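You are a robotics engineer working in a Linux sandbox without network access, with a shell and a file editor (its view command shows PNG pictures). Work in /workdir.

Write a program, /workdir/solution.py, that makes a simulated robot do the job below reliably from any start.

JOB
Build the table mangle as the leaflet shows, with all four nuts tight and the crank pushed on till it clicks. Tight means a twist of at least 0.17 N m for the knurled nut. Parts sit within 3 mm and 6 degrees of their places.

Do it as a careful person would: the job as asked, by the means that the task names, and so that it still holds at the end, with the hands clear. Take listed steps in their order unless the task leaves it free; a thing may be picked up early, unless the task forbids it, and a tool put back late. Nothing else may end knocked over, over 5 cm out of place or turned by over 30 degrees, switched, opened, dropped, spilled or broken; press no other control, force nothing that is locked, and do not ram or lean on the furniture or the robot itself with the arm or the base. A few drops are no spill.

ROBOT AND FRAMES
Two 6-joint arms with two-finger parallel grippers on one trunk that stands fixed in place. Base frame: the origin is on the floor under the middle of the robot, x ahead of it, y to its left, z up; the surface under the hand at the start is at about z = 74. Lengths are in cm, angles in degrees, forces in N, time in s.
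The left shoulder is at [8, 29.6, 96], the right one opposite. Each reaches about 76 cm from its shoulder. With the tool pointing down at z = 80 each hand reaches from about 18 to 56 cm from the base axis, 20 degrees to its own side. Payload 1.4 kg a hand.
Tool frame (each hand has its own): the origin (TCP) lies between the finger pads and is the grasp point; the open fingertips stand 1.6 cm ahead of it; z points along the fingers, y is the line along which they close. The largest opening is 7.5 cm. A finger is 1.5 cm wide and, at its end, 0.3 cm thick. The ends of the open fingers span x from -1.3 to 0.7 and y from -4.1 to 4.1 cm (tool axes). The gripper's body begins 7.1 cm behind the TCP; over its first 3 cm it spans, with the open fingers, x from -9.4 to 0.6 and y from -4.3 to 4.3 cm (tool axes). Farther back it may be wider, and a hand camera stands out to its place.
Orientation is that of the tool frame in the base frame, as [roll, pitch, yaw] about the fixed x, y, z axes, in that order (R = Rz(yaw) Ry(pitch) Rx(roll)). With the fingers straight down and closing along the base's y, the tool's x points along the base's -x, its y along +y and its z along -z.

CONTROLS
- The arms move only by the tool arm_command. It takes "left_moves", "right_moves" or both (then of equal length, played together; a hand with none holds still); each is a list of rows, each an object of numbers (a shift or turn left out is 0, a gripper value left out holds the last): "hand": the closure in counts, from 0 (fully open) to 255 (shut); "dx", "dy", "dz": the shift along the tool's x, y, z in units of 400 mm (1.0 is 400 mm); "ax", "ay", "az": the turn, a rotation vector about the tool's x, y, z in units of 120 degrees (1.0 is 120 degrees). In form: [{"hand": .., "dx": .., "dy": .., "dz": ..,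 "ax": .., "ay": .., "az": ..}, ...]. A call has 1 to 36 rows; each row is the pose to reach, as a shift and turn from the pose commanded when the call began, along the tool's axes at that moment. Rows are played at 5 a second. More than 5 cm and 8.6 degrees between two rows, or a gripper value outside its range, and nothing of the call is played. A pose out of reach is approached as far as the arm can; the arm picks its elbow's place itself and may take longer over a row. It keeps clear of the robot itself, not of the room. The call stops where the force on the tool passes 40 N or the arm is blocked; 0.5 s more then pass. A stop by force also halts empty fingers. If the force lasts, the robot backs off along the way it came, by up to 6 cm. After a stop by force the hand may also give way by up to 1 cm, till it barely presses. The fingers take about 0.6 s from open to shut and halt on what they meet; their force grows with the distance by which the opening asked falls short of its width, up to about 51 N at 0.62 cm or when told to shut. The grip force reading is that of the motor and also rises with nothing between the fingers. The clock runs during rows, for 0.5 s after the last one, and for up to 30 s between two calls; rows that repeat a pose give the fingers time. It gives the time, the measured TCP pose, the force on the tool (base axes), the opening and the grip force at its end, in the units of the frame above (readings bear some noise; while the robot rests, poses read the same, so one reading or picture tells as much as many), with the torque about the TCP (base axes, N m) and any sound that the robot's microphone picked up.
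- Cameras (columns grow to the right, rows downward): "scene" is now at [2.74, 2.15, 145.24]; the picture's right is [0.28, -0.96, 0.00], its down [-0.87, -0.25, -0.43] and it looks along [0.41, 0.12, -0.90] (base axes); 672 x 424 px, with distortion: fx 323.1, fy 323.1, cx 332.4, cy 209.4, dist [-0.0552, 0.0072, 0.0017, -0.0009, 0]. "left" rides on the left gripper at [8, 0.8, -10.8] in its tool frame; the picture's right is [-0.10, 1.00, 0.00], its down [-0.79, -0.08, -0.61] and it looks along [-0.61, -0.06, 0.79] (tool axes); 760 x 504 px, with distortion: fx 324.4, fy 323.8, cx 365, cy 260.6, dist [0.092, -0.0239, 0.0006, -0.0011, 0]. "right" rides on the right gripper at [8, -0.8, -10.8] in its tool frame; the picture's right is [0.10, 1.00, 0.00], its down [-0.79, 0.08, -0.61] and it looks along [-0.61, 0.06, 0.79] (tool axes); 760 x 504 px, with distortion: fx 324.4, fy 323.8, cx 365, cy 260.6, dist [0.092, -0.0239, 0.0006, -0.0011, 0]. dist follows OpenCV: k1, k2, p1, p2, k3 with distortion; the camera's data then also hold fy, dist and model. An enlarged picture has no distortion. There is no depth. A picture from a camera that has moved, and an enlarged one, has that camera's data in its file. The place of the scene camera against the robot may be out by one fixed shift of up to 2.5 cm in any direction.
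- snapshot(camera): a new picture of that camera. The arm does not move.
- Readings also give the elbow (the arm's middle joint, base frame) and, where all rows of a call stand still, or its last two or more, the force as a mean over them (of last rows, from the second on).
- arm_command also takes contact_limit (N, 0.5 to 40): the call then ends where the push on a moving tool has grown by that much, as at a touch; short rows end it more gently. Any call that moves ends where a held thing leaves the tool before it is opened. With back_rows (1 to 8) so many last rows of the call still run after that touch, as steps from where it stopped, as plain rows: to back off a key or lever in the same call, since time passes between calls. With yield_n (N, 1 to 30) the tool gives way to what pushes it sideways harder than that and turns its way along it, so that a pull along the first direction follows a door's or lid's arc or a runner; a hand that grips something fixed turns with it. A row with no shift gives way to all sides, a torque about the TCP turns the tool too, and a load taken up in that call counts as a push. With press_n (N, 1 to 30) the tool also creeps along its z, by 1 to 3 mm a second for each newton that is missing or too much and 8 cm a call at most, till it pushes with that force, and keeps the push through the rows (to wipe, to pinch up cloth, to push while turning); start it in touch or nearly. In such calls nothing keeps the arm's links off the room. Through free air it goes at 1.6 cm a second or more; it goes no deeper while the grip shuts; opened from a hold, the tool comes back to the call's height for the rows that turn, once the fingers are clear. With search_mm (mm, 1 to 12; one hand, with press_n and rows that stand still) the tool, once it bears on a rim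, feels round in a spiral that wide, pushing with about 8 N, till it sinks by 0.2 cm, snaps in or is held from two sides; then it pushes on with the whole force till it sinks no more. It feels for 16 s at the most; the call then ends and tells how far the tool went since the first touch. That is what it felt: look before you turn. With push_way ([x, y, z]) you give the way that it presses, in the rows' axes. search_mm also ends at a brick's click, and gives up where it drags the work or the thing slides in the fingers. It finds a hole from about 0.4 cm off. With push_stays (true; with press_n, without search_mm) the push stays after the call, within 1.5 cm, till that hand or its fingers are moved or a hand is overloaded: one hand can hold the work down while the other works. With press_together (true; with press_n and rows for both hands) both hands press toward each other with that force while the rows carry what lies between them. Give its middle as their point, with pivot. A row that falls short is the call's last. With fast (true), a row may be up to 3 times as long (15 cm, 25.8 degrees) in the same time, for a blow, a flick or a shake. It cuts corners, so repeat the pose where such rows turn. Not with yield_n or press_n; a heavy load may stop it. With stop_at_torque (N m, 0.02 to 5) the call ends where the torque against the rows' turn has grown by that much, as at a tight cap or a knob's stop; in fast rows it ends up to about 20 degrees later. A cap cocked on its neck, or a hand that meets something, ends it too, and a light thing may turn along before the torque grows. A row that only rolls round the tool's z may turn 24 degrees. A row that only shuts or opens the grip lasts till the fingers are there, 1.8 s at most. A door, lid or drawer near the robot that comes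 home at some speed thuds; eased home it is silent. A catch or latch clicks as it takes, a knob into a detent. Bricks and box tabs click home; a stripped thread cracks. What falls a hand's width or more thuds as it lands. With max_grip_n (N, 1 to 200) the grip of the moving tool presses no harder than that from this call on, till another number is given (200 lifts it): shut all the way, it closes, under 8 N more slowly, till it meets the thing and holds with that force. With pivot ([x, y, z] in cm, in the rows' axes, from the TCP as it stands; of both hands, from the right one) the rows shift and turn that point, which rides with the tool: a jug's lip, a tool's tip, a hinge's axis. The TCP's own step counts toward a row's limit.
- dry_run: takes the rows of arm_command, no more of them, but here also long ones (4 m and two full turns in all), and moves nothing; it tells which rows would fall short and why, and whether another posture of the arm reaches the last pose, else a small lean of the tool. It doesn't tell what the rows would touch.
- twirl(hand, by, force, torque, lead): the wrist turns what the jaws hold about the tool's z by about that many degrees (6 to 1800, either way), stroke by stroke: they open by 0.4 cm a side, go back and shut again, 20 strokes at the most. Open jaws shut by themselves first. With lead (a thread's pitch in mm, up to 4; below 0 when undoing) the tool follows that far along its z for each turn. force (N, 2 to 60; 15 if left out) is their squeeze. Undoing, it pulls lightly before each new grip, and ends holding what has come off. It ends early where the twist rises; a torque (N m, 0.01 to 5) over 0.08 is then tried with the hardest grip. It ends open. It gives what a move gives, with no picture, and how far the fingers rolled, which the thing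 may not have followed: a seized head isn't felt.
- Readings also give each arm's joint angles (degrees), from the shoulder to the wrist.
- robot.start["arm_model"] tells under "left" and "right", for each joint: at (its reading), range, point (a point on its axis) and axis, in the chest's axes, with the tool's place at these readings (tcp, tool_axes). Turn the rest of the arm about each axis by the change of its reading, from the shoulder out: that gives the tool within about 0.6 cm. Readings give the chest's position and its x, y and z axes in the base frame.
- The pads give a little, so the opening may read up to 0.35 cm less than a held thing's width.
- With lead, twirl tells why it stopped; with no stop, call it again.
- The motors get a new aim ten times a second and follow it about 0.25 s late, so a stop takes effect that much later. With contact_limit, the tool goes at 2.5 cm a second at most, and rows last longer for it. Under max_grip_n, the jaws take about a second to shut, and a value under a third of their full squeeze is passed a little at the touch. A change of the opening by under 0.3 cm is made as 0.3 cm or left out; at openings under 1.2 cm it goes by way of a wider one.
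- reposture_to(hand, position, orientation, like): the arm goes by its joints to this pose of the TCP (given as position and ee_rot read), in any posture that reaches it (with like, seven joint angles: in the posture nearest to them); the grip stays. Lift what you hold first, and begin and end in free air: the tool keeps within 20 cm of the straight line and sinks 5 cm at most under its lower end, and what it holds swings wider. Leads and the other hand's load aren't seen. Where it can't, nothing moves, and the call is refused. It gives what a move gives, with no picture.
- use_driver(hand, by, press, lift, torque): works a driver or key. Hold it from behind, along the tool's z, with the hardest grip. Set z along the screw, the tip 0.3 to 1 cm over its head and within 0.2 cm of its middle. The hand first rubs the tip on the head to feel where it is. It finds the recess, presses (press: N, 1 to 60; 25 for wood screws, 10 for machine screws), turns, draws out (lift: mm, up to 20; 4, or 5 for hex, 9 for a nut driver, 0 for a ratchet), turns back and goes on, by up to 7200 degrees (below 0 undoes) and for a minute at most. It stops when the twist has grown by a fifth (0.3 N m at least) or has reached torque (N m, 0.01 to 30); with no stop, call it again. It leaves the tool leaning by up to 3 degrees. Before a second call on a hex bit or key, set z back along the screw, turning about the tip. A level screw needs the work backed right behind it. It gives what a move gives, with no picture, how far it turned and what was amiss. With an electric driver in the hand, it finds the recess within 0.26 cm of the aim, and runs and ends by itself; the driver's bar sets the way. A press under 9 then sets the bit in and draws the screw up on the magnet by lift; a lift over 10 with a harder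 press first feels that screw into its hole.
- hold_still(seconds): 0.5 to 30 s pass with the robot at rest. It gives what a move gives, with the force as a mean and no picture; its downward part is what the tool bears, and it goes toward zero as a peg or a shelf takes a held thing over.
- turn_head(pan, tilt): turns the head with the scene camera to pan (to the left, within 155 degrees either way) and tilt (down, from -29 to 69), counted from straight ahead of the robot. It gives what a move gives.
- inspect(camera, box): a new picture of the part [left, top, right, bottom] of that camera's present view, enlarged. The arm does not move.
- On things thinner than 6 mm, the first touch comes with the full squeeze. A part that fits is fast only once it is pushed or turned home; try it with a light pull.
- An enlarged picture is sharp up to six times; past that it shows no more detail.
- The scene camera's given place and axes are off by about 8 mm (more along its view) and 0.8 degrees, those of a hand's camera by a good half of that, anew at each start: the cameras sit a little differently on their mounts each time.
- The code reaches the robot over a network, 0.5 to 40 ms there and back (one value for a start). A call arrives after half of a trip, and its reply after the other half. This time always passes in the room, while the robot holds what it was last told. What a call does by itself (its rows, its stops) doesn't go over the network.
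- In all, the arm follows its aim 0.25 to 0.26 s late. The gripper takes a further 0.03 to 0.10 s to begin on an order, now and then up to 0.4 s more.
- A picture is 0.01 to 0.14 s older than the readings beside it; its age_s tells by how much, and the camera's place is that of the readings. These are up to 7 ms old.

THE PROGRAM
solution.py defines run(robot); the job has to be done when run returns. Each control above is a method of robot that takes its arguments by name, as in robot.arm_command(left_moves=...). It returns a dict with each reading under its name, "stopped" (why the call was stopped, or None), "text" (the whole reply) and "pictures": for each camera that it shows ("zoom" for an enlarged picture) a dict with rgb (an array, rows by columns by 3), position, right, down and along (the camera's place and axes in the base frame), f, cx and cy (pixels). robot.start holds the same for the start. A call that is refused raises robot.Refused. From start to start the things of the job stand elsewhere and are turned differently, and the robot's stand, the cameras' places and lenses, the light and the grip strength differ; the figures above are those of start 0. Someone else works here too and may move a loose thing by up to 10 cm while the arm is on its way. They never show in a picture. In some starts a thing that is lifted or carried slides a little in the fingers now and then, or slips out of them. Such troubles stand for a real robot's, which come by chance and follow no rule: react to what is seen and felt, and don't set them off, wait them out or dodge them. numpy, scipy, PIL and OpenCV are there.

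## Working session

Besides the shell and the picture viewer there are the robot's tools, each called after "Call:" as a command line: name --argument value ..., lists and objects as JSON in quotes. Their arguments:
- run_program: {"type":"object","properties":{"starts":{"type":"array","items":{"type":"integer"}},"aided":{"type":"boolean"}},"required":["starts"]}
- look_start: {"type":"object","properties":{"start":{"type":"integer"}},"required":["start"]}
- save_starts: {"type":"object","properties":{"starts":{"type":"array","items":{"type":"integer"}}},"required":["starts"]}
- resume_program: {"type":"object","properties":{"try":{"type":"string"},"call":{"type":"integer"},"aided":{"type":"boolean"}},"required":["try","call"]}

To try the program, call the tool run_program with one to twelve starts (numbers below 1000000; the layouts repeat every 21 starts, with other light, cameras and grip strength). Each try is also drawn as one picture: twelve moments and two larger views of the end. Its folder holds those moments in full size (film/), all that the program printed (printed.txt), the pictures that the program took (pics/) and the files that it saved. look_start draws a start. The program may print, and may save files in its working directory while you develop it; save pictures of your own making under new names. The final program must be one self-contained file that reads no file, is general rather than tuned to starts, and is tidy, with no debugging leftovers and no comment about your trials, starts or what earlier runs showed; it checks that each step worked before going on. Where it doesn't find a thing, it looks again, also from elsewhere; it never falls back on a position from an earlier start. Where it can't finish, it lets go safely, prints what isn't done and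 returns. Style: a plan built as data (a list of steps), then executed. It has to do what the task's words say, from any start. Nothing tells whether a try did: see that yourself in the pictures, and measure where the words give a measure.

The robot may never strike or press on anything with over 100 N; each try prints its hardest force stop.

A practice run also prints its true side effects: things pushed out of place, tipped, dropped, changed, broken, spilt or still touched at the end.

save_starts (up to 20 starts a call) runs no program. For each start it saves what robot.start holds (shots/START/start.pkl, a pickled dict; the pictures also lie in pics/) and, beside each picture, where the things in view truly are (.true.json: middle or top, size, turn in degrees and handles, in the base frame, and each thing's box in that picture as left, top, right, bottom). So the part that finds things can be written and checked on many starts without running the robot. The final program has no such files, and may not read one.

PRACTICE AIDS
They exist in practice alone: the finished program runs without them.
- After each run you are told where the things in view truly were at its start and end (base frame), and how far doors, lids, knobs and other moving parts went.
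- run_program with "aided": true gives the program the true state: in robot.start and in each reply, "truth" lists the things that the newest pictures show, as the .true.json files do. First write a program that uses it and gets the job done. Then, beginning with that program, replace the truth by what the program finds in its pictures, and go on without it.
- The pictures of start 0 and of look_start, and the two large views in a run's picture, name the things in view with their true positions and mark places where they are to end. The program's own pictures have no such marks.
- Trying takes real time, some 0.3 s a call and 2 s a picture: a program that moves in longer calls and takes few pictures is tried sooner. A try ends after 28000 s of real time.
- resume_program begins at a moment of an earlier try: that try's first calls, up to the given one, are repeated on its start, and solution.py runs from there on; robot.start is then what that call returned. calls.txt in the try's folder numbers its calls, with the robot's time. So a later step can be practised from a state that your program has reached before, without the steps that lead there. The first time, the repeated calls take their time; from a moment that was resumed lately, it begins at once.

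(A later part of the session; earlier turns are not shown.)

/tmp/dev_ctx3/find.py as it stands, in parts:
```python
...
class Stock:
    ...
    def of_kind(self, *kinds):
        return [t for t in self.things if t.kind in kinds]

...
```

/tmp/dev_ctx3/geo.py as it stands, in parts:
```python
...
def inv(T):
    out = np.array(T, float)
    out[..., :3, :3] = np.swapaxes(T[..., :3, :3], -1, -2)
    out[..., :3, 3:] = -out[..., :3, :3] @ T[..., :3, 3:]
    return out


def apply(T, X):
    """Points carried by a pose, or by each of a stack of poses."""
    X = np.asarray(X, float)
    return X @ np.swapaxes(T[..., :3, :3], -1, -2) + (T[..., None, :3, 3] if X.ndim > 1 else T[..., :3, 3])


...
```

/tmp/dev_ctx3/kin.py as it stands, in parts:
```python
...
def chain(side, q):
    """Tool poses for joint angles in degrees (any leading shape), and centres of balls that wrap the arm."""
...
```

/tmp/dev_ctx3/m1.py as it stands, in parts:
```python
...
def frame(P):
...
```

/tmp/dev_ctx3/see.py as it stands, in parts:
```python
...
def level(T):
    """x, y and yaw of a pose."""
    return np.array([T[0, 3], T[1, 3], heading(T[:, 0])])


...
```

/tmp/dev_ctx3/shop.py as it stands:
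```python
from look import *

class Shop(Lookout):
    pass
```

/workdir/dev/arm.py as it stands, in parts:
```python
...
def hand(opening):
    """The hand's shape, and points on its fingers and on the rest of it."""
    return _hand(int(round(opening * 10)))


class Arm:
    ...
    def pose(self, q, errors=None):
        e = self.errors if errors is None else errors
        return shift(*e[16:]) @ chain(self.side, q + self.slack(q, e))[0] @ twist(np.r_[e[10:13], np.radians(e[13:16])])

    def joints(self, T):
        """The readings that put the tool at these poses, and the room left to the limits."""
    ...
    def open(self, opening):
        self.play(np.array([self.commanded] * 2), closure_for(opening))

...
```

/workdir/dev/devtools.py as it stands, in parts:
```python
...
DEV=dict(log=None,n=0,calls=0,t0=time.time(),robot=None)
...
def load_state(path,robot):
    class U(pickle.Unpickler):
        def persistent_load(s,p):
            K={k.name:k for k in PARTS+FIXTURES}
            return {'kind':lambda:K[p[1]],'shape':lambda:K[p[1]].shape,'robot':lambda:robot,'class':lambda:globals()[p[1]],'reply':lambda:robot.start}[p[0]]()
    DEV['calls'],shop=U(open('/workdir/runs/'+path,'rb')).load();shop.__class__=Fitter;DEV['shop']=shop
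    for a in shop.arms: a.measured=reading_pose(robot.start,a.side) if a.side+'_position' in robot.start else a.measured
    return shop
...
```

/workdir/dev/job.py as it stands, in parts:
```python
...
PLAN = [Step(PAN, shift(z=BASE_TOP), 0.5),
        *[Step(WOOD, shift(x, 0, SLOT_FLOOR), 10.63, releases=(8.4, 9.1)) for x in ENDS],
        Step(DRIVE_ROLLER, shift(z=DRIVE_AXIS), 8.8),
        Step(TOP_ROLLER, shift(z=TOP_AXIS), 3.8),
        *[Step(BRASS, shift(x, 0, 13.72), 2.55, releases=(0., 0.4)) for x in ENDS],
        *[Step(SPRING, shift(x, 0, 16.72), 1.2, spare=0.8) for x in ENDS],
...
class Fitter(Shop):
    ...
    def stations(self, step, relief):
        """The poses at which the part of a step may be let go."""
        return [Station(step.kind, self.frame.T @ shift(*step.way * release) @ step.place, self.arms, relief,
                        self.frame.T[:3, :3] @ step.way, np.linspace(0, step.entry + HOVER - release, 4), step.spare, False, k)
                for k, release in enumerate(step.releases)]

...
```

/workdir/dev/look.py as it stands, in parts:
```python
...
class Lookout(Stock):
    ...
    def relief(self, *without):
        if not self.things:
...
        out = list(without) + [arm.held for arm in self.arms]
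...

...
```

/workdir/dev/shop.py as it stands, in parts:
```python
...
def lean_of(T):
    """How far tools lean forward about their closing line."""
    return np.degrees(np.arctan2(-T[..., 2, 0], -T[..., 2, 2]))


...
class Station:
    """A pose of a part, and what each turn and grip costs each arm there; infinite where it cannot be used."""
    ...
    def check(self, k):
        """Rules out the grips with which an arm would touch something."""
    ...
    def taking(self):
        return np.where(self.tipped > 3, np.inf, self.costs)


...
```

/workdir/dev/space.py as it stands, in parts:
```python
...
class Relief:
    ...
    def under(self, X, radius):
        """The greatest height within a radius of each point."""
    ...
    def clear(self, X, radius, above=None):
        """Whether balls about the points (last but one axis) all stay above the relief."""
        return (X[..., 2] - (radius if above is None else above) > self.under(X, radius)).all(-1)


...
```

```bash
cd /workdir/dev; cat space.py kin.py look.py
```

```text
from parts import *

# ---------------------------------------------------------------- free space

CELL, CORNER, CELLS = 0.2, np.array([-40., -90.]), (720, 1040)
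ROBOT_BODY = Shape([box(-4, 16, -42, 42, 79, 85)] + [cone(2, foot(side)[:2], 4.5, 4.5, 85, 99) for side in SIDES])
ROBOT_NECK = Shape([cone(2, (0, 0), 5, 5, 85, 152)])


def cell_of(X):
    ij = np.round((X[..., :2] - CORNER) / CELL).astype(int)
    return np.clip(ij[..., 0], 0, CELLS[0] - 1), np.clip(ij[..., 1], 0, CELLS[1] - 1)


def stamp(heights, shape, T):
    """Raises a height map to the top of a shape."""
    for solid in shape.solids:
        corners = apply(T, solid.corners)
        (i0, i1), (j0, j1) = cell_of(np.array([corners.min(0) - CELL, corners.max(0) + CELL]))
        x, y = np.ogrid[i0:i1 + 1, j0:j1 + 1]
        top, bottom = np.inf, -np.inf
        for a, b, c, d in solid.planes @ inv(T):
            z = (CELL / 2 * math.hypot(a, b) - d - a * (x * CELL + CORNER[0]) - b * (y * CELL + CORNER[1]))
            if c >= 0:
                top = np.minimum(top, z / max(c, 1e-6))
            else:
                bottom = np.maximum(bottom, z / min(c, -1e-6))
        top = np.where(top >= bottom, np.minimum(top, corners[:, 2].max()), 0)
        heights[i0:i1 + 1, j0:j1 + 1] = np.maximum(heights[i0:i1 + 1, j0:j1 + 1], top)


def disc(radius):
    n = int(radius + 0.5)
    return (np.hypot(*np.ogrid[-n:n + 1, -n:n + 1]) <= radius + 0.3).astype(np.uint8)


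class Relief:
    """Height map of the table, the robot's trunk and some shapes."""

    def __init__(self, items):
        self.heights = np.full(CELLS, TABLE, np.float32)
        for shape, T in items + [(ROBOT_BODY, np.eye(4)), (ROBOT_NECK, np.eye(4))]:
            stamp(self.heights, shape, T)
        self._swollen = {}

    def under(self, X, radius):
        """The greatest height within a radius of each point."""
        pool = 1 if radius < 1.5 else 4
        if radius not in self._swollen:
            heights = self.heights.reshape(CELLS[0] // pool, pool, -1, pool).max((1, 3))
            self._swollen[radius] = cv2.dilate(heights, disc(radius / CELL / pool))
        i, j = cell_of(X)
        return self._swollen[radius][i // pool, j // pool]

    def clear(self, X, radius, above=None):
        """Whether balls about the points (last but one axis) all stay above the relief."""
        return (X[..., 2] - (radius if above is None else above) > self.under(X, radius)).all(-1)


def line_of(a, b, pace):
    """Steps from a to b, both included, none longer than pace in any coordinate."""
    return np.linspace(a, b, max(1, math.ceil(np.max(np.abs(b - a) / pace))) + 1)


def find_route(a, b, free, pace, spread, rng, tries=500):
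    """Corners of a short route from a to b along which free holds, or None."""
    def open_between(p, q):
        steps = line_of(p, q, pace)[1:-1]
        return not len(steps) or (free(steps[::3]).all() and free(steps).all())

    def length(route):
        return np.linalg.norm(np.diff(route, axis=0) / pace, axis=1).sum()

    if open_between(a, b):
        return [a, b]
    trees = [([a], [0]), ([b], [0])]
    for n in range(tries):
        centres = a + rng.uniform(-0.1, 1.1, (24, 1)) * (b - a)
        samples = centres + rng.normal(size=centres.shape) * spread * (0.3 + min(1.5, n / 60))
        samples = samples[free(samples)]
        if not len(samples):
            continue
        joined = []
        for nodes, parents in trees:
            nearest = np.argsort(np.linalg.norm((np.array(nodes) - samples[0]) / pace, axis=1))[:2]
            parent = next((k for k in nearest if open_between(nodes[k], samples[0])), None)
            if parent is not None:
                nodes.append(samples[0])
                parents.append(parent)
                branch, k = [samples[0]], parent
                while k:
                    branch, k = branch + [nodes[k]], parents[k]
                joined.append(branch + [nodes[0]])
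        if len(joined) == 2:
            route = joined[0][::-1] + joined[1][1:]
            break
    else:
        return None
    for _ in range(40):
        if len(route) == 2:
            break
        k = rng.integers(1, len(route) - 1)
        middle = route[k] + rng.uniform(0.1, 0.6) * (route[k - 1] + rng.uniform() * (route[k + 1] - route[k - 1]) - route[k])
        for shorter in (route[:k] + route[k + 1:], route[:k] + [middle] + route[k + 1:]):
            changed = shorter[k - 1:k + 1 + len(shorter) - len(route) + 1]
            if length(shorter) < length(route) and all(map(open_between, changed, changed[1:])):
                route = shorter
                break
    return route
from geo import *

# ---------------------------------------------------------------- the arms

SIDES = {'left': 1, 'right': -1}
RANGES = np.array([[-148, 173], [-88, 118], [2, 175], [-88, 88], [2, 178], [-118, 118]], float)
UPPER_ARM, FOREARM, WRIST = 26.4, math.hypot(24.5, 6), 7.4
TOOL_DOWN = pose(np.diag([-1., 1, -1]))
FULL_OPENING, TIP = 7.5, 1.55
# Cross sections of a finger: z, back edge x, inner and outer y counted from the pad.
FINGER = [(1.47, -0.1, 0, 0.2), (1.45, -0.39, 0, 0.25), (0.6, -1.19, 0, 0.39), (-0.4, -2.04, 0, 0.58),
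          (-1.4, -2.87, 0, 0.81), (-2.2, -3.66, 0.1, 1.12), (-3.1, -4.5, 0.15, 1.52), (-4.2, -5.91, 0.25, 1.98),
          (-5.1, -8.2, 0.29, 2.34)]
FINGER_FRONT = 0.64


def foot(side):
    """Where the arm's first axis stands, at the shoulder's height."""
    return np.array([6., 30 * SIDES[side], 96])


def tool(yaw=0., lean=0., roll=0., at=(0, 0, 0)):
    """Tool pose: fingers down, leaned forward about the closing line, rolled sideways, then yawed."""
    return shift(*at) @ turn_z(yaw) @ turn_y(-lean) @ turn_x(roll) @ TOOL_DOWN


def spin(axis, angle):
    R = np.zeros(np.shape(angle) + (3, 3))
    i, j = (axis + 1) % 3, (axis + 2) % 3
    R[..., axis, axis] = 1
    R[..., i, i] = R[..., j, j] = np.cos(angle)
    R[..., j, i] = np.sin(angle)
    R[..., i, j] = -R[..., j, i]
    return R


def chain(side, q):
    """Tool poses for joint angles in degrees (any leading shape), and centres of balls that wrap the arm."""
    s, a = SIDES[side], np.radians(q)
    base = spin(2, -s * a[..., 0])
    upper = base @ spin(1, a[..., 1])
    fore = upper @ spin(1, a[..., 2])
    wrist = fore @ spin(1, a[..., 3])
    R = wrist @ spin(0, -s * a[..., 4]) @ spin(1, a[..., 5]) @ np.array([[1., 0, 0], [0, 0, -s], [0, s, 0]])
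    elbow = foot(side) + 2 * base[..., 0] + UPPER_ARM * upper[..., 2]
    fourth = elbow + fore @ np.array([-6, 0, 24.5])
    fifth = fourth + WRIST * wrist[..., 2]
    T = np.zeros(R.shape[:-2] + (4, 4))
    T[..., :3, :3], T[..., :3, 3], T[..., 3, 3] = R, fifth + R @ np.array([4.4, 0, 16.63]), 1
    balls = [elbow, fourth, fifth, fifth - 3.5 * wrist[..., 0], fifth - 7 * wrist[..., 0], fifth + 4.5 * R[..., 2]]
    balls += [elbow + fore @ np.array([-6, 0, k]) for k in (6., 12., 18.)] + [elbow - 9 * upper[..., 2]]
    return T, np.stack(balls, -2)


def solve_joints(side, T):
    """Joint angles for tool poses (any leading shape), and the room left to the nearest limit in degrees."""
    s = SIDES[side]
    x, z = T[..., :3, 0], T[..., :3, 2]
    wrist = T[..., :3, 3] - 16.63 * z - 4.4 * x - foot(side)
    azimuth = np.arctan2(wrist[..., 1], wrist[..., 0])
    out = np.stack([np.cos(azimuth), np.sin(azimuth), 0 * azimuth], -1)
    across = np.stack([-np.sin(azimuth), np.cos(azimuth), 0 * azimuth], -1)
    pitch = np.arctan2((z * out).sum(-1), z[..., 2])
    r = np.hypot(wrist[..., 0], wrist[..., 1]) - 2 - WRIST * np.sin(pitch)
    h = wrist[..., 2] - WRIST * np.cos(pitch)
    span = np.hypot(r, h)
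    bend = np.arccos(np.clip((span ** 2 - UPPER_ARM ** 2 - FOREARM ** 2) / (2 * UPPER_ARM * FOREARM), -1, 1))
    q2 = np.arctan2(r, h) - np.arctan2(FOREARM * np.sin(bend), UPPER_ARM + FOREARM * np.cos(bend))
    q3 = bend + math.atan2(6, 24.5)
    x0 = out * np.cos(pitch)[..., None] - np.sin(pitch)[..., None] * (0, 0, 1)
    q6 = -s * np.arctan2((np.cross(x0, x) * z).sum(-1), (x0 * x).sum(-1))
    q5 = np.arccos(np.clip(-s * (z * across).sum(-1), -1, 1))
    q = wrap(np.degrees(np.stack([-s * azimuth, q2, q3, pitch - q2 - q3, q5, q6], -1)))
    room = np.minimum(q - RANGES[:, 0], RANGES[:, 1] - q).min(-1)
    return q, np.minimum(room, 8 * (UPPER_ARM + FOREARM - span))


def fingers(opening):
    solids = []
    for s in (1, -1):
        cuts = [section(rectangle(back, FINGER_FRONT, s * (opening / 2 + inner), s * (opening / 2 + outer)), 2, z)
                for z, back, inner, outer in FINGER]
        solids += [Solid(a, b, 'finger') for a, b in zip(cuts, cuts[1:])]
        solids.append(box(-9.4, 0.64, s * (opening / 2 + 0.3), s * (opening / 2 + 2.5), -6.6, -5.1, drawn=False))
    solids.append(box(-9.4, 0.64, -4.3, 4.3, -8.6, -5.9, drawn=False))
    return solids


def skin(solids, spacing):
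    """Points that cover the surfaces of some solids."""
    points = []
    for solid in solids:
        a, b = np.split(solid.corners, 2)
        size = [np.linalg.norm(d, axis=-1).max() for d in (b - a, np.roll(solid.corners, 1, 0)[1:len(a)] - a[1:],
                                                           np.diff(b, axis=0))]
        for t in np.linspace(0, 1, math.ceil(size[0] / spacing) + 1):
            rim = a + t * (b - a)
            inward = np.linalg.norm(rim - rim.mean(0), axis=1).max()
            for k in np.linspace(1, 0, math.ceil(inward / spacing) + 1) if t in (0, 1) else [1]:
                loop = rim.mean(0) + k * (rim - rim.mean(0))
                u = np.linspace(0, 1, math.ceil(2 * k * max(size[1:]) / spacing) + 1)[:, None, None]
                points.append((loop + u * (np.roll(loop, 1, 0) - loop)).reshape(-1, 3))
    points = np.vstack(points)
    cells = np.round(points / spacing).astype(int)
    outermost = np.argsort(-np.linalg.norm(points - points.mean(0), axis=1))
    return points[outermost[np.unique(cells[outermost], axis=0, return_index=True)[1]]]
from find import *

# ---------------------------------------------------------------- looking round

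SCENE_TILES = [[x, y, x + 240, y + 151] for y in (0, 136, 273) for x in (0, 216, 432)]
LANDMARKS = (FRAME, BOARD, RAIL, PEG_BOARD, TOP_ROLLER, DRIVE_ROLLER)
LARGE = (RAIL, DRIVE_ROLLER, TOP_ROLLER, BOARD, PEG_BOARD, PAN, CRANK)
UNKNOWN_TABLE = Shape([box(16, 100, -70, 110, TABLE, TABLE + STUD_TOP + 1)])


class Lookout(Stock):
    """The robot's cameras and the arms that carry them."""

    def __init__(self, robot):
        super().__init__()
        self.robot, self.rng = robot, np.random.default_rng(1)
        self.left, self.right = self.arms = Arm(robot, 'left'), Arm(robot, 'right')
        self.left.other, self.right.other = self.right, self.left
        self.scene = self.scene_tint = self.last_place = None
        self.scene_fix, self.sightings = np.eye(4), []

    def relief(self, *without):
        if not self.things:
            return Relief([(UNKNOWN_TABLE, np.eye(4))])
        out = list(without) + [arm.held for arm in self.arms]
        return Relief([(t.shape, t.T) for t in self.things if t not in out])

    def carry(self, T):
        super().carry(T)
        self.scene_fix = T @ self.scene_fix
        self.sightings = [(arm, q, T @ seen, root) for arm, q, seen, root in self.sightings]

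    def park(self, arm, swing=115):
        swing *= SIDES[arm.side]
        T = tool(swing, 8, 0, foot(arm.side) + apply(turn_z(swing), (21, 0, 5)))
        if gap(arm.T, T)[0] > 3:
            arm.travel(T, self.relief())

    def go(self, arm, T, opening=None, relief=None):
        """Takes an arm to a pose, with the other one out of its way."""
        other = arm.other
        if np.linalg.norm(other.balls()[:, None] - np.linspace(foot(arm.side), T[:3, 3], 6), axis=2).min() < 28:
            self.park(other, 45)
        arm.travel(T, relief or self.relief(), opening)

    def scene_view(self, points=None, spare=2.):
        """The whole scene in a sharp picture, or the part of it that shows some points."""
        if points is None:
            self.scene = self.robot.snapshot(camera='scene')['pictures']['scene']
            view = stitch(self.scene, [self.robot.inspect(camera='scene', box=b)['pictures']['zoom'] for b in SCENE_TILES])
        else:
            area = picture_box(self.scene, apply(inv(self.scene_fix @ View(self.scene).T), points), spare)
            view = View(self.robot.inspect(camera='scene', box=area)['pictures']['zoom'])
        view.T, view.cover = self.scene_fix @ view.T, [(ROBOT_BODY, np.eye(4), 0.5)] + self.left.bulk() + self.right.bulk()
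        return view

    def scan(self, view, point, tint, *without, detail=22.):
        """Makes a view of the table near a point ready for a search for unknown things."""
        steps = np.arange(-1, 1, 0.02) * 0.6 * view.size[0] / view.f * np.linalg.norm(view.T[:3, 3] - point)
        region = np.array([(point[0] + a, point[1] + b, TABLE) for a in steps for b in steps])
        scan = Scan(view.shrunk(detail * np.linalg.norm(view.T[:3, 3] - point) / view.f), region, tint)
        self.screen(scan, *without)
        return scan

    def map_table(self):
        """Finds the table and the large things on it with the scene camera."""
        for arm in self.arms:
            self.park(arm)
        ahead = heading(self.robot.start['pictures']['scene']['along'])
        for pan in (ahead, 20., 45., -5.):
            self.robot.turn_head(pan=float(pan), tilt=58.)
            view = self.scene_view()
            view.cover, self.things = [], []
            scan = Scan(view, TABLE_MIDDLE)
            self.outline, self.scene_tint = scan.table(), scan.white[1:]
            for kind in (FRAME, LEAFLET, BOARD, PEG_BOARD, RAIL):
                self.find_large(scan, kind, 1.5)
            if self.of_kind(FRAME):
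                break
        else:
            self.things = []
            raise Trouble('the frame is not to be seen')
        for _ in range(2):
            T = true_level(view, self.things) @ inv(view.T)
            self.carry(T)
            view.T = T @ view.T
        self.things, scan = [], Scan(view, TABLE_MIDDLE)
        for kind in (FRAME, LEAFLET):
            self.find_large(scan, kind)
        shown = scan.table()
        scan.keep_to(shown)
        self.outline = cv2.boxPoints(cv2.minAreaRect(shown)).astype(float)
        for kind in LARGE:
            self.find_large(scan, kind)
        trace('map', *[t.kind.name for t in self.things], view=view, items=[(t.shape, t.T) for t in self.things])  #DEV
        if not self.of_kind(FRAME):
            self.things = []
            raise Trouble('the frame is not to be seen')

    def take_in(self, scan, enlarge, farthest):
        """Adds the missing things that a scan shows, and notes the bare table in it."""
        for kind in self.missing(LARGE):
            self.find_large(scan, kind, 0.3)
        self.find_small(scan, enlarge)
        low, high = scan.view.project(self.grid), scan.view.project(self.grid + (0, 0, 2))
        self.seen |= (scan.view.inside(low, 8) & scan.view.inside(high, 8) & ~lookup(scan.hidden, low) &
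                      (np.linalg.norm(self.grid - scan.eye, axis=-1) < farthest))
        trace('missing', *[k.name for k in self.missing()], view=scan.view, items=[(t.shape, t.T) for t in self.things])  #DEV

    def survey(self):
        """Checks the map against the scene camera and looks for what is missing."""
        for arm in self.arms:
            self.park(arm)
        view = self.scene_view()
        scan = Scan(view, TABLE_MIDDLE, self.scene_tint)
        self.screen(scan)
        scan.keep_to(self.outline)
        self.take_in(scan, lambda point: self.scan(self.scene_view(point[None]), point, self.scene_tint), 150)

    def viewpoints(self, arm, points, near, far, margin=3., n=4000):
        """Reachable tool poses from which the camera sees most of some points, with their joint angles."""
        u, middle = self.rng.uniform, points.mean(0)
        outward = heading(middle - foot(arm.side))
        R = (spin(2, np.radians(outward + u(-115, 115, n))) @ spin(1, np.radians(u(-42, 25, n))) @
             spin(0, np.radians(u(-25, 25, n))) @ TOOL_DOWN[:3, :3])
        aim = apply(arm.mount, unit(np.c_[u(-0.3, 0.3, n), u(-0.3, 0.5, n), np.ones(n)]) * u(near, far, (n, 1)))
        T = np.tile(np.eye(4), (n, 1, 1))
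        T[:, :3, :3], T[:, :3, 3] = R, middle - (R @ aim[..., None])[..., 0]
        q, room = arm.joints(T)
        T, q = T[room > 5], q[room > 5]
        ok = arm.free(q, self.relief(), FULL_OPENING, margin, shy=False)
        T, q = T[ok][:300], q[ok][:300]
        camera = View(arm.camera, arm.mount)
        uv = camera.pixels(apply(inv(T @ arm.mount), points))
        seen = camera.inside(uv, 15) & (lookup(camera.mask(hand(FULL_OPENING)[0], np.eye(4)), uv) == 0)
        eyes = np.repeat((T @ arm.mount)[:, :3, 3], len(points), 0)
        for shape, U in [(ROBOT_BODY, np.eye(4))] + [(t.shape, t.T) for t in self.things if not t.kind.small]:
            if shape.distance(apply(inv(U), points)).mean() > 0.3:
                X = apply(inv(U), np.tile(points, (len(T), 1)))
                seen &= ~shape.blocks(X, apply(inv(U), eyes), 0.2).reshape(seen.shape)
        share = seen.mean(1)
        ok = (share > 0.85 * share.max(initial=0)) & (share > 0.2)
        return T[ok], q[ok]

    def visit(self, points, near, far, arms=None):
        """Brings a hand's camera to where it looks down on some points. Returns the arm, or None."""
        middle = points.mean(0)
        for arm in arms or sorted(self.arms, key=lambda a: np.linalg.norm(middle - foot(a.side)) - 8 * (a is self.left)):
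            for stretch in (1, 1.6):
                T, q = self.viewpoints(arm, points, near, far * stretch) if arm.held is None else ([], [])
                if len(T):
                    rays = (T @ arm.mount)[:, :3, 3] - middle
                    cost = (np.abs(unit(rays)[:, 2] - 0.82) * 200 + np.linalg.norm(rays, axis=1) * 2 +
                            np.abs(q - arm.q)[:, 3:].max(1) / 4)
                    self.go(arm, T[np.argmin(cost)], FULL_OPENING)
                    return arm
        return None

    def sweep(self, kinds, near=None, looks=10):
        """Looks with the hands' cameras at the unseen parts of the table till some kinds are all found."""
        reach = np.min([np.linalg.norm((self.grid - foot(side))[..., :2], axis=-1) for side in SIDES], 0)
        open_ = (inset(self.outline, self.grid) > -3) & (reach < 70) & (self.relief().under(self.grid, 0.6) < TABLE + 1.5)
        for _ in range(looks):
            wanted = self.missing(kinds)
            unseen = open_ & ~self.seen
            if not wanted or not unseen.any():
                break
            likely = [near] if near is not None else [t.centre for t in self.things if t.kind.small == wanted[0].small]
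            distance = np.linalg.norm(self.grid[:, :, None, :2] - np.array(likely + [foot('left')])[:, :2], axis=-1)
            weight = unseen * (0.02 + np.exp(-distance[..., :max(1, len(likely))].min(-1) / (8 if wanted[0].small else 25)))
            weight = cv2.GaussianBlur(weight, (0, 0), 3 if wanted[0].small else 6) * unseen
            middle = self.grid.reshape(-1, 3)[np.argmax(weight)]
            patch = unseen & (np.linalg.norm(self.grid - middle, axis=-1) < 10)
            points = self.grid[patch][::max(1, patch.sum() // 25)] + (0, 0, 1)
            open_ &= np.linalg.norm(self.grid - middle, axis=-1) > 5
            arm = self.visit(points, 22, 30)
            if arm:
                view = arm.look(points, 5 if wanted[0].small else 14)
                self.take_in(self.scan(view, middle, arm.tint, detail=13),
                             lambda point: self.scan(arm.look(point[None], 3.5), point, arm.tint), 50)

    def sight(self, arm, thing, spread):
        """Finds a landmark although the camera may point some degrees wrong, and learns the arm's errors from it."""
        view = arm.look(apply(thing.T, thing.shape.corners), 1 + spread / 2)
        eye = shift(*view.T[:3, 3])
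        grid = np.arange(-spread, spread + 0.1, 1.5)
        starts = [eye @ pose(rot(view.T[:3, :3] @ np.radians([a, b, 0]))) @ inv(eye) @ thing.T for a in grid for b in grid]
        score, T, information = best_fit([view], thing.shape, starts, stiffness(2, 3), 0.45, self.cover(thing))
        trace('sight', arm.side, thing.kind.name, score, gap(T, thing.T), view=view, items=[(thing.shape, T)])  #DEV
        if score < 0.42:
            return False
        A = adjoint(inv(view.tool) @ T)
        doubt = A @ (np.linalg.inv(information) + np.linalg.inv(stiffness(0.12, 0.25))) @ A.T
        root = np.linalg.cholesky(np.linalg.inv(doubt + np.linalg.inv(stiffness(0.08, 0.2)))).T
        self.sightings.append((arm, view.q, thing.T @ inv(T) @ view.tool, root))
        if arm.tint is None:
            arm.tint = Scan(view, table_grid(0.5).reshape(-1, 3)).white[1:]
        self.carry(fit_errors(self.arms, self.sightings))
        return True

    def calibrate(self, arm, count):
        """Looks at landmarks from poses spread over the arm's reach."""
        marks = [t for t in self.of_kind(*LANDMARKS) if np.linalg.norm((t.centre - foot(arm.side))[:2]) < 62 or t is self.frame]
        for _ in range(count + 4):
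            known = [s[1] for s in self.sightings if s[0] is arm]
            if len(known) >= count:
                break
            options = []
            for thing in [self.frame] if len(known) < 2 else self.rng.permutation(marks)[:3]:
                skin = apply(thing.T, thing.kind.skin[::len(thing.kind.skin) // 20])
                T, q = self.viewpoints(arm, skin, 20, 34 if known and thing is not self.frame else 55, 3. if known else 7.)
                apart = np.linalg.norm((q[:, None] - np.array(known + [arm.q])) * (2, 1, 1, 1, 1.5, 0.7), axis=2).min(1)
                options += [(a - np.abs(p - arm.q).max() / 5, U, thing) for a, U, p in zip(apart, T, q)]
            if options:
                _, T, thing = max(options, key=lambda o: o[0])
                self.go(arm, T, FULL_OPENING)
                self.sight(arm, thing, 3 if len(known) > 1 else 9)
        if sum(s[0] is arm for s in self.sightings) < count / 2:
            raise Trouble(f'the {arm.side} camera does not find the things that the scene camera shows')
```

```bash
cd /workdir/dev; cat > d1.py <<'E'
from devtools import *
class R: start={}
DEV['log']=open('/dev/stdout','w')
shop=load_state('020_start8/state_0.pkl',R())
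print(shop.frame.T[:3,3], level(shop.frame.T))
for t in shop.things: print(t.kind.name,t.centre,t.T[2,:3],'%.2f'%t.score)
for i in range(1,17):
    step=PLAN[i]
    thing=[t for t in shop.of_kind(step.kind) if t.place is None][0]
    rel=shop.relief(thing)
    st=shop.stations(step,rel)
    a=[np.isfinite(s.costs).sum((1,2)) for s in st]
    for s in st:
        for k in (0,1): s.check(k)
    print(i,step.kind.name,a,[np.isfinite(s.costs).sum((1,2)) for s in st],[s.costs.min((1,2)) for s in st])
    T=shop.frame.T@step.place;thing.T=T;thing.place=step.place
E
python3 d1.py
```

```text
[44.2  33.37 73.75] [44.2  33.37 88.67]
frame [44.31 33.33 84.66] [0.   0.01 1.  ] 0.65
leaflet [75.73 -7.39 87.1 ] [-0.  0.  1.] 0.88
top rail [28.04 29.93 75.88] [-0.   -0.01  1.  ] 0.73
drive roller [41.23 53.37 77.39] [ 0. -0.  1.] 0.58
top roller [39.72 62.12 77.4 ] [-0.01 -0.    1.  ] 0.55
cradle [39.77 57.74 74.6 ] [0. 0. 1.] 0.00
feed board [39.61 -2.65 74.56] [ 0. -0.  1.] 0.77
feed board [50.11 -1.91 74.55] [-0.  0.  1.] 0.76
peg board [27.8  -2.11 74.5 ] [ 0.   -0.01  1.  ] 0.81
drip pan [44.23 33.36 76.13] [0.   0.01 1.  ] 0.74
crank [62.12 74.34 75.28] [ 0. -1. -0.] 0.60
knurled nut [32.88 -3.71 74.84] [0.02 0.   1.  ] 0.75
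knurled nut [54.18 -6.64 75.03] [ 0.54 -0.2   0.82] 0.73
wooden bearing [ 26.63 -18.58  75.03] [-0.01  0.01 -1.  ] 0.67
knurled nut [21.68 12.89 74.78] [-0.01 -0.01  1.  ] 0.66
knurled nut [40.92 14.79 74.79] [-0.01  0.01  1.  ] 0.64
wooden bearing [62.74 18.39 75.04] [ 0.01  0.02 -1.  ] 0.61
brass bearing [ 40.91 -23.91  76.05] [-0.01  0.    1.  ] 0.61
brass bearing [58.26 -0.64 76.03] [-0.01 -0.02  1.  ] 0.52
spring [44.37  5.87 75.29] [0.05 0.01 1.  ] 0.45
spring [20.78 28.38 75.29] [0.02 0.04 1.  ] 0.41
1 wooden bearing [array([33,  0]), array([33,  0])] [array([5, 0]), array([11,  0])] [array([1.36,  inf]), array([1.36,  inf])]
2 wooden bearing [array([38,  0]), array([38,  0])] [array([5, 0]), array([11,  0])] [array([0.37,  inf]), array([1.03,  inf])]
3 drive roller [array([144,   0])] [array([23,  0])] [array([0.08,  inf])]
4 top roller [array([282,   0])] [array([87,  0])] [array([0.08,  inf])]
5 brass bearing [array([33,  0]), array([33,  0])] [array([0, 0]), array([0, 0])] [array([inf, inf]), array([inf, inf])]
6 brass bearing [array([38,  0]), array([38,  0])] [array([0, 0]), array([0, 0])] [array([inf, inf]), array([inf, inf])]
7 spring [array([271,   0])] [array([95,  0])] [array([0.36,  inf])]
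8 spring [array([301,   7])] [array([122,   0])] [array([0.36,  inf])]
9 top rail [array([81,  0])] [array([81,  0])] [array([1.83,  inf])]
10 knurled nut [array([121,   0])] [array([110,   0])] [array([0.34,  inf])]
11 knurled nut [array([76,  0])] [array([68,  0])] [array([0.36,  inf])]
12 knurled nut [array([147,   4])] [array([136,   4])] [array([0.34, 4.69])]
13 knurled nut [array([100,   0])] [array([89,  0])] [array([0.34,  inf])]
14 feed board [array([299,   0])] [array([0, 0])] [array([inf, inf])]
15 feed board [array([310,   0])] [array([0, 0])] [array([inf, inf])]
16 crank [array([0, 0])] [array([0, 0])] [array([inf, inf])]
```

```bash
cd /workdir/dev; cat > d2.py <<'E'
from devtools import *
class R: start={}
DEV['log']=open('/dev/stdout','w')
shop=load_state('020_start8/state_0.pkl',R())
for thing in shop.things:
    if not len(thing.kind.grips) or thing is shop.frame: continue
    rel=shop.relief(thing)
    s=Station(thing.kind,thing.T,shop.arms,rel)
    a=np.isfinite(s.taking()).sum((1,2))
    for k in (0,1): s.check(k)
    print(thing.kind.name,thing.centre,a,np.isfinite(s.taking()).sum((1,2)),s.taking().min((1,2)))
def why(step,thing,k=0):
    rel=shop.relief(thing)
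    for s in shop.stations(step,rel):
        arm=shop.arms[k];costs=s.costs[k][s.usable];op=np.broadcast_to(s.openings,s.usable.shape)[s.usable]
        for i in np.argsort(costs)[:5]:
            q=arm.joints(s.paths[:,i])[0];T=arm.pose(q);_,fp,bp=hand(op[i]);X=apply(T,fp);B=apply(T,bp)
            d=X[...,2]-0.1-rel.under(X,0.1);j=np.unravel_index(d.argmin(),d.shape)
            e=B[...,2]-.3-rel.under(B,.8);l=np.unravel_index(e.argmin(),e.shape)
            print('%.2f lean %.0f op %.1f'%(costs[i],lean_of(T[0]),op[i]),'finger',j[0],'%.2f'%d.min(),apply(inv(shop.frame.T),X[j]),'body %.2f'%e.min(),apply(inv(shop.frame.T),B[l]),rel.clear(chain(arm.side,q)[1],4.5))
for i in range(1,17):
    step=PLAN[i]
    thing=[t for t in shop.of_kind(step.kind) if t.place is None][0]
    if i in (5,14): print(i);why(step,thing)
    T=shop.frame.T@step.place;thing.T=T;thing.place=step.place
E
python3 d2.py
```

```text
top rail [28.04 29.93 75.88] [148   8] [144   8] [0.04 2.71]
drive roller [41.23 53.37 77.39] [188   0] [0 0] [inf inf]
top roller [39.72 62.12 77.4 ] [153   0] [37  0] [0.01  inf]
feed board [39.61 -2.65 74.56] [110 137] [60 85] [0.5 0.5]
feed board [50.11 -1.91 74.55] [124  77] [68 19] [1.64 1.15]
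drip pan [44.23 33.36 76.13] [154   0] [21  0] [0.38  inf]
crank [62.12 74.34 75.28] [0 0] [0 0] [inf inf]
knurled nut [32.88 -3.71 74.84] [156 174] [0 0] [inf inf]
knurled nut [54.18 -6.64 75.03] [ 72 100] [2 7] [2.9  1.58]
wooden bearing [ 26.63 -18.58  75.03] [26 42] [12 22] [1.51 0.43]
knurled nut [21.68 12.89 74.78] [182 148] [57 39] [0.27 0.27]
knurled nut [40.92 14.79 74.79] [175  42] [13  5] [0.23 3.75]
wooden bearing [62.74 18.39 75.04] [4 0] [1 0] [2.55  inf]
brass bearing [ 40.91 -23.91  76.05] [ 2 38] [ 1 37] [5.73 0.06]
brass bearing [58.26 -0.64 76.03] [8 8] [8 8] [3.33 3.33]
spring [44.37  5.87 75.29] [302 206] [218 165] [0.06 0.29]
spring [20.78 28.38 75.29] [308  60] [60  0] [0.28  inf]
5
0.36 lean 14 op 4.0 finger 0 -1.09 [10.55  0.45 14.75] body 0.09 [12.31  2.36 21.87] [ True  True  True  True]
0.51 lean 14 op 4.0 finger 0 -1.59 [10.55  0.45 14.25] body -0.41 [12.31  2.36 21.37] [ True  True  True  True]
0.56 lean 14 op 4.0 finger 0 -0.73 [10.55  0.54 15.09] body 0.43 [12.31  2.45 22.21] [ True  True  True  True]
0.71 lean 14 op 4.0 finger 0 -1.23 [10.55  0.54 14.59] body -0.07 [12.31  2.45 21.71] [ True  True  True  True]
0.95 lean 15 op 3.8 finger 0 -4.77 [12.59  2.63 16.8 ] body -1.08 [11.55 -3.37 20.7 ] [ True  True  True  True]
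1.36 lean 14 op 4.0 finger 0 -0.69 [10.55  0.45 15.15] body 0.49 [12.31  2.36 22.27] [ True  True  True  True]
1.51 lean 14 op 4.0 finger 0 -1.19 [10.55  0.45 14.65] body -0.01 [12.31  2.36 21.77] [ True  True  True  True]
1.56 lean 14 op 4.0 finger 0 -0.33 [10.55  0.54 15.49] body 0.83 [12.31  2.45 22.61] [ True  True  True  True]
1.71 lean 14 op 4.0 finger 0 -0.83 [10.55  0.54 14.99] body 0.33 [12.31  2.45 22.11] [ True  True  True  True]
1.95 lean 15 op 3.8 finger 0 -4.37 [12.59  2.63 17.2 ] body -0.68 [11.55 -3.37 21.1 ] [ True  True  True  True]
14
0.08 lean 0 op 5.5 finger 0 -0.41 [ 5.15  2.55 13.75] body -0.71 [ 7.34  1.8  15.2 ] [False  True  True  True]
0.08 lean -0 op 5.5 finger 0 -0.38 [-3.03  2.55 13.75] body -0.71 [-1.32  1.8  15.2 ] [False  True  True  True]
0.11 lean 5 op 5.5 finger 0 -0.36 [ 1.15  2.25 14.4 ] body -0.78 [ 1.21  1.8  15.12] [False  True  True  True]
0.11 lean -5 op 5.5 finger 0 -0.85 [ 5.27  2.55 13.31] body -1.53 [ 9.84  1.8  14.36] [False  True  True  True]
0.12 lean 5 op 5.5 finger 0 -0.32 [-1.09  2.55 13.67] body -0.79 [-1.21  1.8  15.12] [False  True  True  True]
```

```bash
cd /workdir; ls runs/020_start8 runs/020_start8/film; ls runs/020_start8/pics | grep -v json | tr '\n' ' '; sed -n 1,200p dev/geo.py | grep -n -E '^(def|class)|    def ' ; grep -n -E '^(def|class)|    def ' dev/geo.py | tail -32; grep -n -E '^(def|class)|    def ' dev/see.py dev/find.py
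```

```text
runs/020_start8:
calls.txt
dbg
film
film.png
log.txt
pics
printed.txt
rec.pkl
solution.py
state_0.pkl
state_map.pkl

runs/020_start8/film:
00_0s.png
01_36s.png
02_56s.png
03_78s.png
04_92s.png
05_117s.png
06_137s.png
07_165s.png
08_184s.png
09_219s.png
10_246s.png
11_262s.png
000_left.png 000_right.png 000_scene.png 006_scene.png 007_zoom.png 008_zoom.png 009_zoom.png 010_zoom.png 011_zoom.png 012_zoom.png 013_zoom.png 014_zoom.png 015_zoom.png 018_zoom.png 020_zoom.png 022_zoom.png 024_zoom.png 028_zoom.png 031_zoom.png 034_zoom.png 038_zoom.png 041_zoom.png 046_zoom.png 049_zoom.png 053_zoom.png 056_zoom.png 062_zoom.png 065_zoom.png 068_zoom.png 070_zoom.png 074_zoom.png 076_zoom.png 079_zoom.png 082_scene.png 083_zoom.png 084_zoom.png 085_zoom.png 086_zoom.png 087_zoom.png 088_zoom.png 089_zoom.png 090_zoom.png 091_zoom.png 092_zoom.png 093_zoom.png 094_zoom.png 096_zoom.png 097_zoom.png 098_zoom.png 099_zoom.png 100_zoom.png 102_zoom.png 103_zoom.png 104_zoom.png 105_zoom.png 106_zoom.png 107_zoom.png 112_zoom.png 114_zoom.png 120_zoom.png 127_zoom.png 129_zoom.png 136_zoom.png 137_zoom.png 139_zoom.png 140_zoom.png 142_zoom.png 143_zoom.png 147_zoom.png 148_zoom.png 151_zoom.png 152_zoom.png 154_zoom.png 155_zoom.png 161_zoom.png 162_zoom.png 163_scene.png 9:def unit(v):
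14:def rot(v):
18:def rvec(R):
22:def pose(R=None, p=(0, 0, 0)):
30:def shift(x=0., y=0., z=0.):
34:def turn_x(deg):
38:def turn_y(deg):
42:def turn_z(deg):
46:def inv(T):
53:def apply(T, X):
59:def twist(v):
64:def untwist(T):
68:def adjoint(T):
74:def stiffness(shifts, turns, frame=None):
81:def between(A, B, step, degrees=360.):
89:def gap(A, B):
95:def heading(v):
99:def wrap(deg):
105:class Solid:
108:    def __init__(self, a, b, tag='', drawn=True):
122:    def moved(self, T):
127:def section(outline, axis, at):
131:def prism(outline, axis, lo, hi, tag='', drawn=True):
135:def rectangle(u0, u1, v0, v1):
139:def box(x0, x1, y0, y1, z0, z1, tag='', drawn=True):
143:def circle(r, centre=(0, 0), n=32):
148:def rounded(hu, hv, r):
154:def cone(axis, centre, r0, r1, lo, hi, tag='', n=32):
158:def tube(a, b, r):
163:def rod(axis, centre, r, lo, hi, tag='', bevel=(0, 0), n=32):
175:def ring(outline, axis, at):
180:class Shape:
183:    def __init__(self, solids, wires=(), spacing=0.25, layout=None):
139:def box(x0, x1, y0, y1, z0, z1, tag='', drawn=True):
143:def circle(r, centre=(0, 0), n=32):
148:def rounded(hu, hv, r):
154:def cone(axis, centre, r0, r1, lo, hi, tag='', n=32):
158:def tube(a, b, r):
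163:def rod(axis, centre, r, lo, hi, tag='', bevel=(0, 0), n=32):
175:def ring(outline, axis, at):
180:class Shape:
183:    def __init__(self, solids, wires=(), spacing=0.25, layout=None):
218:    def _exposed(self, points, tangents, n1, n2):
230:    def distance(self, X):
236:    def blocks(self, X, eye, grow=-0.015):
252:    def outline(self, eye):
263:class View:
266:    def __init__(self, picture, T=None):
282:    def shrunk(self, factor):
294:    def pixels(self, Y):
298:    def project(self, X):
301:    def inside(self, uv, border=2):
306:    def on_plane(self, uv, z):
312:    def tones(self, blur):
320:    def mask(self, shape, T):
331:def sample(image, uv):
336:class Trace:
339:    def __init__(self, view, shape, T, reach, cover=(), most=500):
374:    def offsets(self, M, points=None):
379:    def match(self, offsets, sigma):
386:    def jacobian(self, M, Y):
391:    def equations(self, M, sigma, weights=1.):
398:    def support(self, M, sigma):
404:def fit_pose(views, shape, T, reaches, prior=None, cover=(), most=500):
419:def edge_score(views, shape, T, tolerance, cover=(), most=500):
dev/see.py:19:def level(T):
dev/see.py:24:def on_table(place):
dev/see.py:28:def raised(T, height):
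dev/see.py:32:def best_fit(views, shape, starts, hold, tolerance, cover=(), keep=6, fine=0.06):
dev/see.py:43:def stitch(wide, pictures, f=880.):
dev/see.py:68:def table_grid(step, lo=(-25, -75), hi=(105, 115)):
dev/see.py:73:def lookup(image, uv):
dev/see.py:78:class Scan:
dev/see.py:81:    def __init__(self, view, region, tint=None):
dev/see.py:100:    def hide(self, shape, T, grow=2):
dev/see.py:103:    def scale(self, point):
dev/see.py:107:    def paint(self, name):
dev/see.py:116:    def keep_to(self, outline):
dev/see.py:123:    def ridges(self, pixels):
dev/see.py:136:    def table(self):
dev/see.py:146:    def candidates(self, kind, spots, tolerance, count, rests=None):
dev/see.py:183:    def agreement(self, kind, T, tolerance):
dev/see.py:200:    def best(self, kind, spots, tolerance, count, rests=None, height=0.1, tilt=0.5):
dev/see.py:211:    def blobs(self, paint):
dev/see.py:225:def true_level(view, things):
dev/see.py:239:def inset(outline, points):
dev/see.py:247:def likeness(kind, A, B):
dev/find.py:9:class Stock:
dev/find.py:12:    def __init__(self):
dev/find.py:17:    def of_kind(self, *kinds):
dev/find.py:20:    def missing(self, kinds=PARTS):
dev/find.py:24:    def frame(self):
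dev/find.py:27:    def set_frame(self, T):
dev/find.py:33:    def carry(self, T):
dev/find.py:39:    def cover(self, thing):
dev/find.py:44:    def ground(self, points):
dev/find.py:55:    def screen(self, scan, *without):
dev/find.py:61:    def find_large(self, scan, kind, height=0.1):
dev/find.py:85:    def identify(self, scan, paint, point, spread, count=3):
dev/find.py:94:    def find_small(self, scan, enlarge=None):
```

```bash
cd /workdir/dev; cat find.py; sed -n 19,42p see.py; sed -n 180,200p see.py; sed -n 236,250p see.py; cat ../runs/020_start8/film/../calls.txt | tail -3
```

```text
from see import *

# ---------------------------------------------------------------- what is where

TABLE_MIDDLE = table_grid(1, (30, -20), (62, 65)).reshape(-1, 3)
ON_CRADLE = 0.9


class Stock:
    """The things that have been found, and the table that they lie on."""

    def __init__(self):
        self.things, self.outline = [], None
        self.grid = table_grid(1.)
        self.seen = np.zeros(self.grid.shape[:2], bool)

    def of_kind(self, *kinds):
        return [t for t in self.things if t.kind in kinds]

    def missing(self, kinds=PARTS):
        return [kind for kind in kinds if len(self.of_kind(kind)) < kind.count]

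    @property
    def frame(self):
        return self.of_kind(FRAME)[0]

    def set_frame(self, T):
        self.frame.T = T
        for thing in self.things:
            if thing.place is not None:
                thing.T = T @ thing.place

    def carry(self, T):
        """Moves the whole map."""
        for thing in self.things:
            thing.T = T @ thing.T
        self.outline = apply(T, section(self.outline, 2, TABLE))[:, :2]

    def cover(self, thing):
        """The things that may hide parts of a thing."""
        return [(t.shape, t.T, 0.05) for t in self.things
                if t is not thing and np.linalg.norm(t.centre - thing.centre) < t.shape.radius + thing.shape.radius + 12]

    def ground(self, points):
        """Points set down on the table, or on the flat things that lie there."""
        out = np.array(points, float)
        out[..., 2] = TABLE
        for thing in self.of_kind(PEG_BOARD, BOARD, CRADLE, FRAME):
            if thing.place is None:
                corners = thing.shape.solids[0].corners
                over = (np.abs(apply(inv(thing.T), out)[..., :2]) < corners.max(0)[:2]).all(-1)
                out[..., 2] = np.where(over, np.maximum(out[..., 2], thing.T[2, 3] + corners[:, 2].max()), out[..., 2])
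        return out

    def screen(self, scan, *without):
        """Hides the known things in a scan, but for the flat ones that others may lie on."""
        for thing in self.things:
            if thing not in without and (thing.kind not in (BOARD, PEG_BOARD) or thing.place is not None):
                scan.hide(thing.shape, thing.T, 0.25 * scan.scale(thing.centre))

    def find_large(self, scan, kind, height=0.1):
        """Adds the missing things of one kind that a scan shows."""
        step = 1.4 if kind is LEAFLET else 0.7
        spots = table_grid(step).reshape(-1, 3)
        spots = spots[inset(self.outline, spots) > -3]
        uv = scan.view.project(spots + (0, 0, 1 if kind is FRAME else kind.shape.centre[2]))
        reach = 3 * scan.scale(scan.view.on_plane(scan.view.size / 2, TABLE)) if kind in (CRANK, RAIL) else 3
        painted = cv2.morphologyEx((scan.paint(kind.paint) & ~scan.hidden).astype(np.uint8), cv2.MORPH_OPEN, disc(2.5))
        spots = spots[(lookup(cv2.dilate(painted, np.ones((int(2 * reach),) * 2)), uv) > 0) & scan.view.inside(uv, -100)]
        if kind in (DRIVE_ROLLER, TOP_ROLLER):
            spots = spots + (0, 0, ON_CRADLE)
        found = scan.best(kind, spots, 0.7 * step, 7 + kind.count, height=height) if len(spots) else []
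        trace('large', kind.name, *[t.score for t in found[:4]])  #DEV
        for thing in found:
            apart = all(np.linalg.norm(thing.centre - t.centre) > 4 for t in self.things if t.kind is not CRADLE)
            if kind in self.missing([kind]) and thing.score > 0.3 and apart:
                self.things.append(thing)
                if kind not in (BOARD, PEG_BOARD):
                    scan.hide(thing.shape, thing.T, 0.25 * scan.scale(thing.centre))
                if kind is TOP_ROLLER and self.of_kind(DRIVE_ROLLER) and self.missing([CRADLE]):
                    middle = (thing.T[:3, 3] + self.of_kind(DRIVE_ROLLER)[0].T[:3, 3]) / 2
                    self.things.append(Thing(CRADLE, on_table([middle[0], middle[1], heading(thing.T[:, 0])])))
                    scan.hide(CRADLE.shape, self.things[-1].T, 0.8 * scan.scale(middle))

    def identify(self, scan, paint, point, spread, count=3):
        """The small part of some paint that fits best near a point."""
        steps = np.arange(-spread, spread + 0.01, 0.2)
        spots = self.ground(point + np.array([(a, b, 0) for a in steps for b in steps]))
        edge = np.ptp(self.ground(point + section(circle(1.8 + spread / 2, n=12), 2, 0))[:, 2]) > 0.1
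        found = [thing for kind in PARTS if kind.small and kind.paint == paint
                 for thing in scan.best(kind, spots, 0.2, count, height=0.5 if edge else 0.12, tilt=15 if edge else 2)]
        return max(found, key=lambda t: t.score, default=None)

    def find_small(self, scan, enlarge=None):
        """Adds the missing small parts that a scan shows; enlarge gives a closer scan of a place."""
        found = []
        for paint in sorted({kind.paint for kind in self.missing() if kind.small}):
            for point in scan.blobs(paint):
                thing = self.identify(scan, paint, point, 1.)
                if thing and thing.score > 0.15 and enlarge:
                    thing = self.identify(enlarge(thing.centre), paint, thing.centre, 0.6, 3)
                found += [thing] if thing else []
        found.sort(key=lambda t: -t.score)
        trace('small', *['%s %.2f' % (t.kind.name[:3], t.score) for t in found])  #DEV
        for thing in found:
            apart = all(np.linalg.norm(thing.centre - t.centre) > 1.7 for t in self.things if t.kind.small)
            if self.missing([thing.kind]) and thing.score > 0.3 and apart:
                self.things.append(thing)
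def level(T):
    """x, y and yaw of a pose."""
    return np.array([T[0, 3], T[1, 3], heading(T[:, 0])])


def on_table(place):
    return shift(place[0], place[1], TABLE) @ turn_z(place[2])


def raised(T, height):
    return shift(z=height) @ T


def best_fit(views, shape, starts, hold, tolerance, cover=(), keep=6, fine=0.06):
    """Fits a shape from the most promising starting poses. Returns the score, the pose and its information."""
    if len(starts) > keep:
        starts = sorted(starts, key=lambda T: -edge_score(views, shape, T, tolerance, cover, 120)[0])[:keep]
    reaches = np.geomspace(3 * tolerance, 2.5 * fine, 4)
    fits = [fit_pose(views, shape, T, reaches, (T, hold), cover, 300)[0] for T in starts]
    k = int(np.argmax([edge_score(views, shape, T, fine, cover)[0] for T in fits])) if len(fits) > 1 else 0
    T, information = fit_pose(views, shape, fits[k], (2.5 * fine, 1.7 * fine), (starts[k], hold), cover, 900)
    return edge_score(views, shape, T, fine, cover)[0], T, information


                chosen.append(T)
        return chosen

    def agreement(self, kind, T, tolerance):
        """How well a kind at a pose explains the edges and the paint in the picture (0 to 1), and how much of it shows."""
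        view, shape = self.view, kind.shape
        M, t = inv(view.T) @ T, Trace(view, shape, T, 2.5 * tolerance)
        whole = len(shape.outline(inv(M)[:3, 3])[0])
        if t.n < 10:
            return 0., 0.
        shown = ~lookup(self.hidden, t.uv)
        weights = (0.5 + 0.5 * t.contour) * shown
        edges = weights @ t.support(M, max(1., tolerance * t.scale)) / max(weights.sum(), 1.)
        mask = view.mask(shape, T)
        x, y, w, h = cv2.boundingRect(cv2.dilate(mask, np.ones((31, 31))))
        mask, paint, open_ = (a[y:y + h, x:x + w] for a in (mask, self.paint(kind.paint), ~self.hidden))
        within, rim = (mask > 0) & open_, (cv2.dilate(mask, disc(min(15, 0.5 * t.scale))) > mask) & open_
        fill, spill = paint[within].sum() / (within.sum() + 1), paint[rim].sum() / (rim.sum() + 1)
        return edges ** (0.6 if kind is PAN else 1) * min(1., fill / 0.6) * max(0., 1 - 1.5 * spill * kind.small), shown.mean() * min(1., t.n / min(whole, 500))

    def best(self, kind, spots, tolerance, count, rests=None, height=0.1, tilt=0.5):
    return eye @ twist(np.linalg.solve(information, pull)) @ inv(eye) @ view.T


def inset(outline, points):
    """How far points lie inside a convex outline."""
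    sides = unit(np.roll(outline, -1, 0) - outline)
    normals = sides[:, ::-1] * (-1, 1)
    normals *= np.sign(normals[0] @ (outline.mean(0) - outline[0]))
    return (points[..., :2] @ normals.T - (outline * normals).sum(1)).min(-1)


def likeness(kind, A, B):
    """How far apart the corners of a kind lie in two poses, its symmetry allowed for."""
    corners = np.array([kind.shape.lo, kind.shape.hi, np.r_[kind.shape.lo[0], kind.shape.hi[1:]]])
    return np.linalg.norm(apply(A @ kind.turns, corners) - apply(B, corners), axis=2).max(1).min()
138 259.8 s inspect
139 261.1 s snapshot
140 262.1 s hold_still
```

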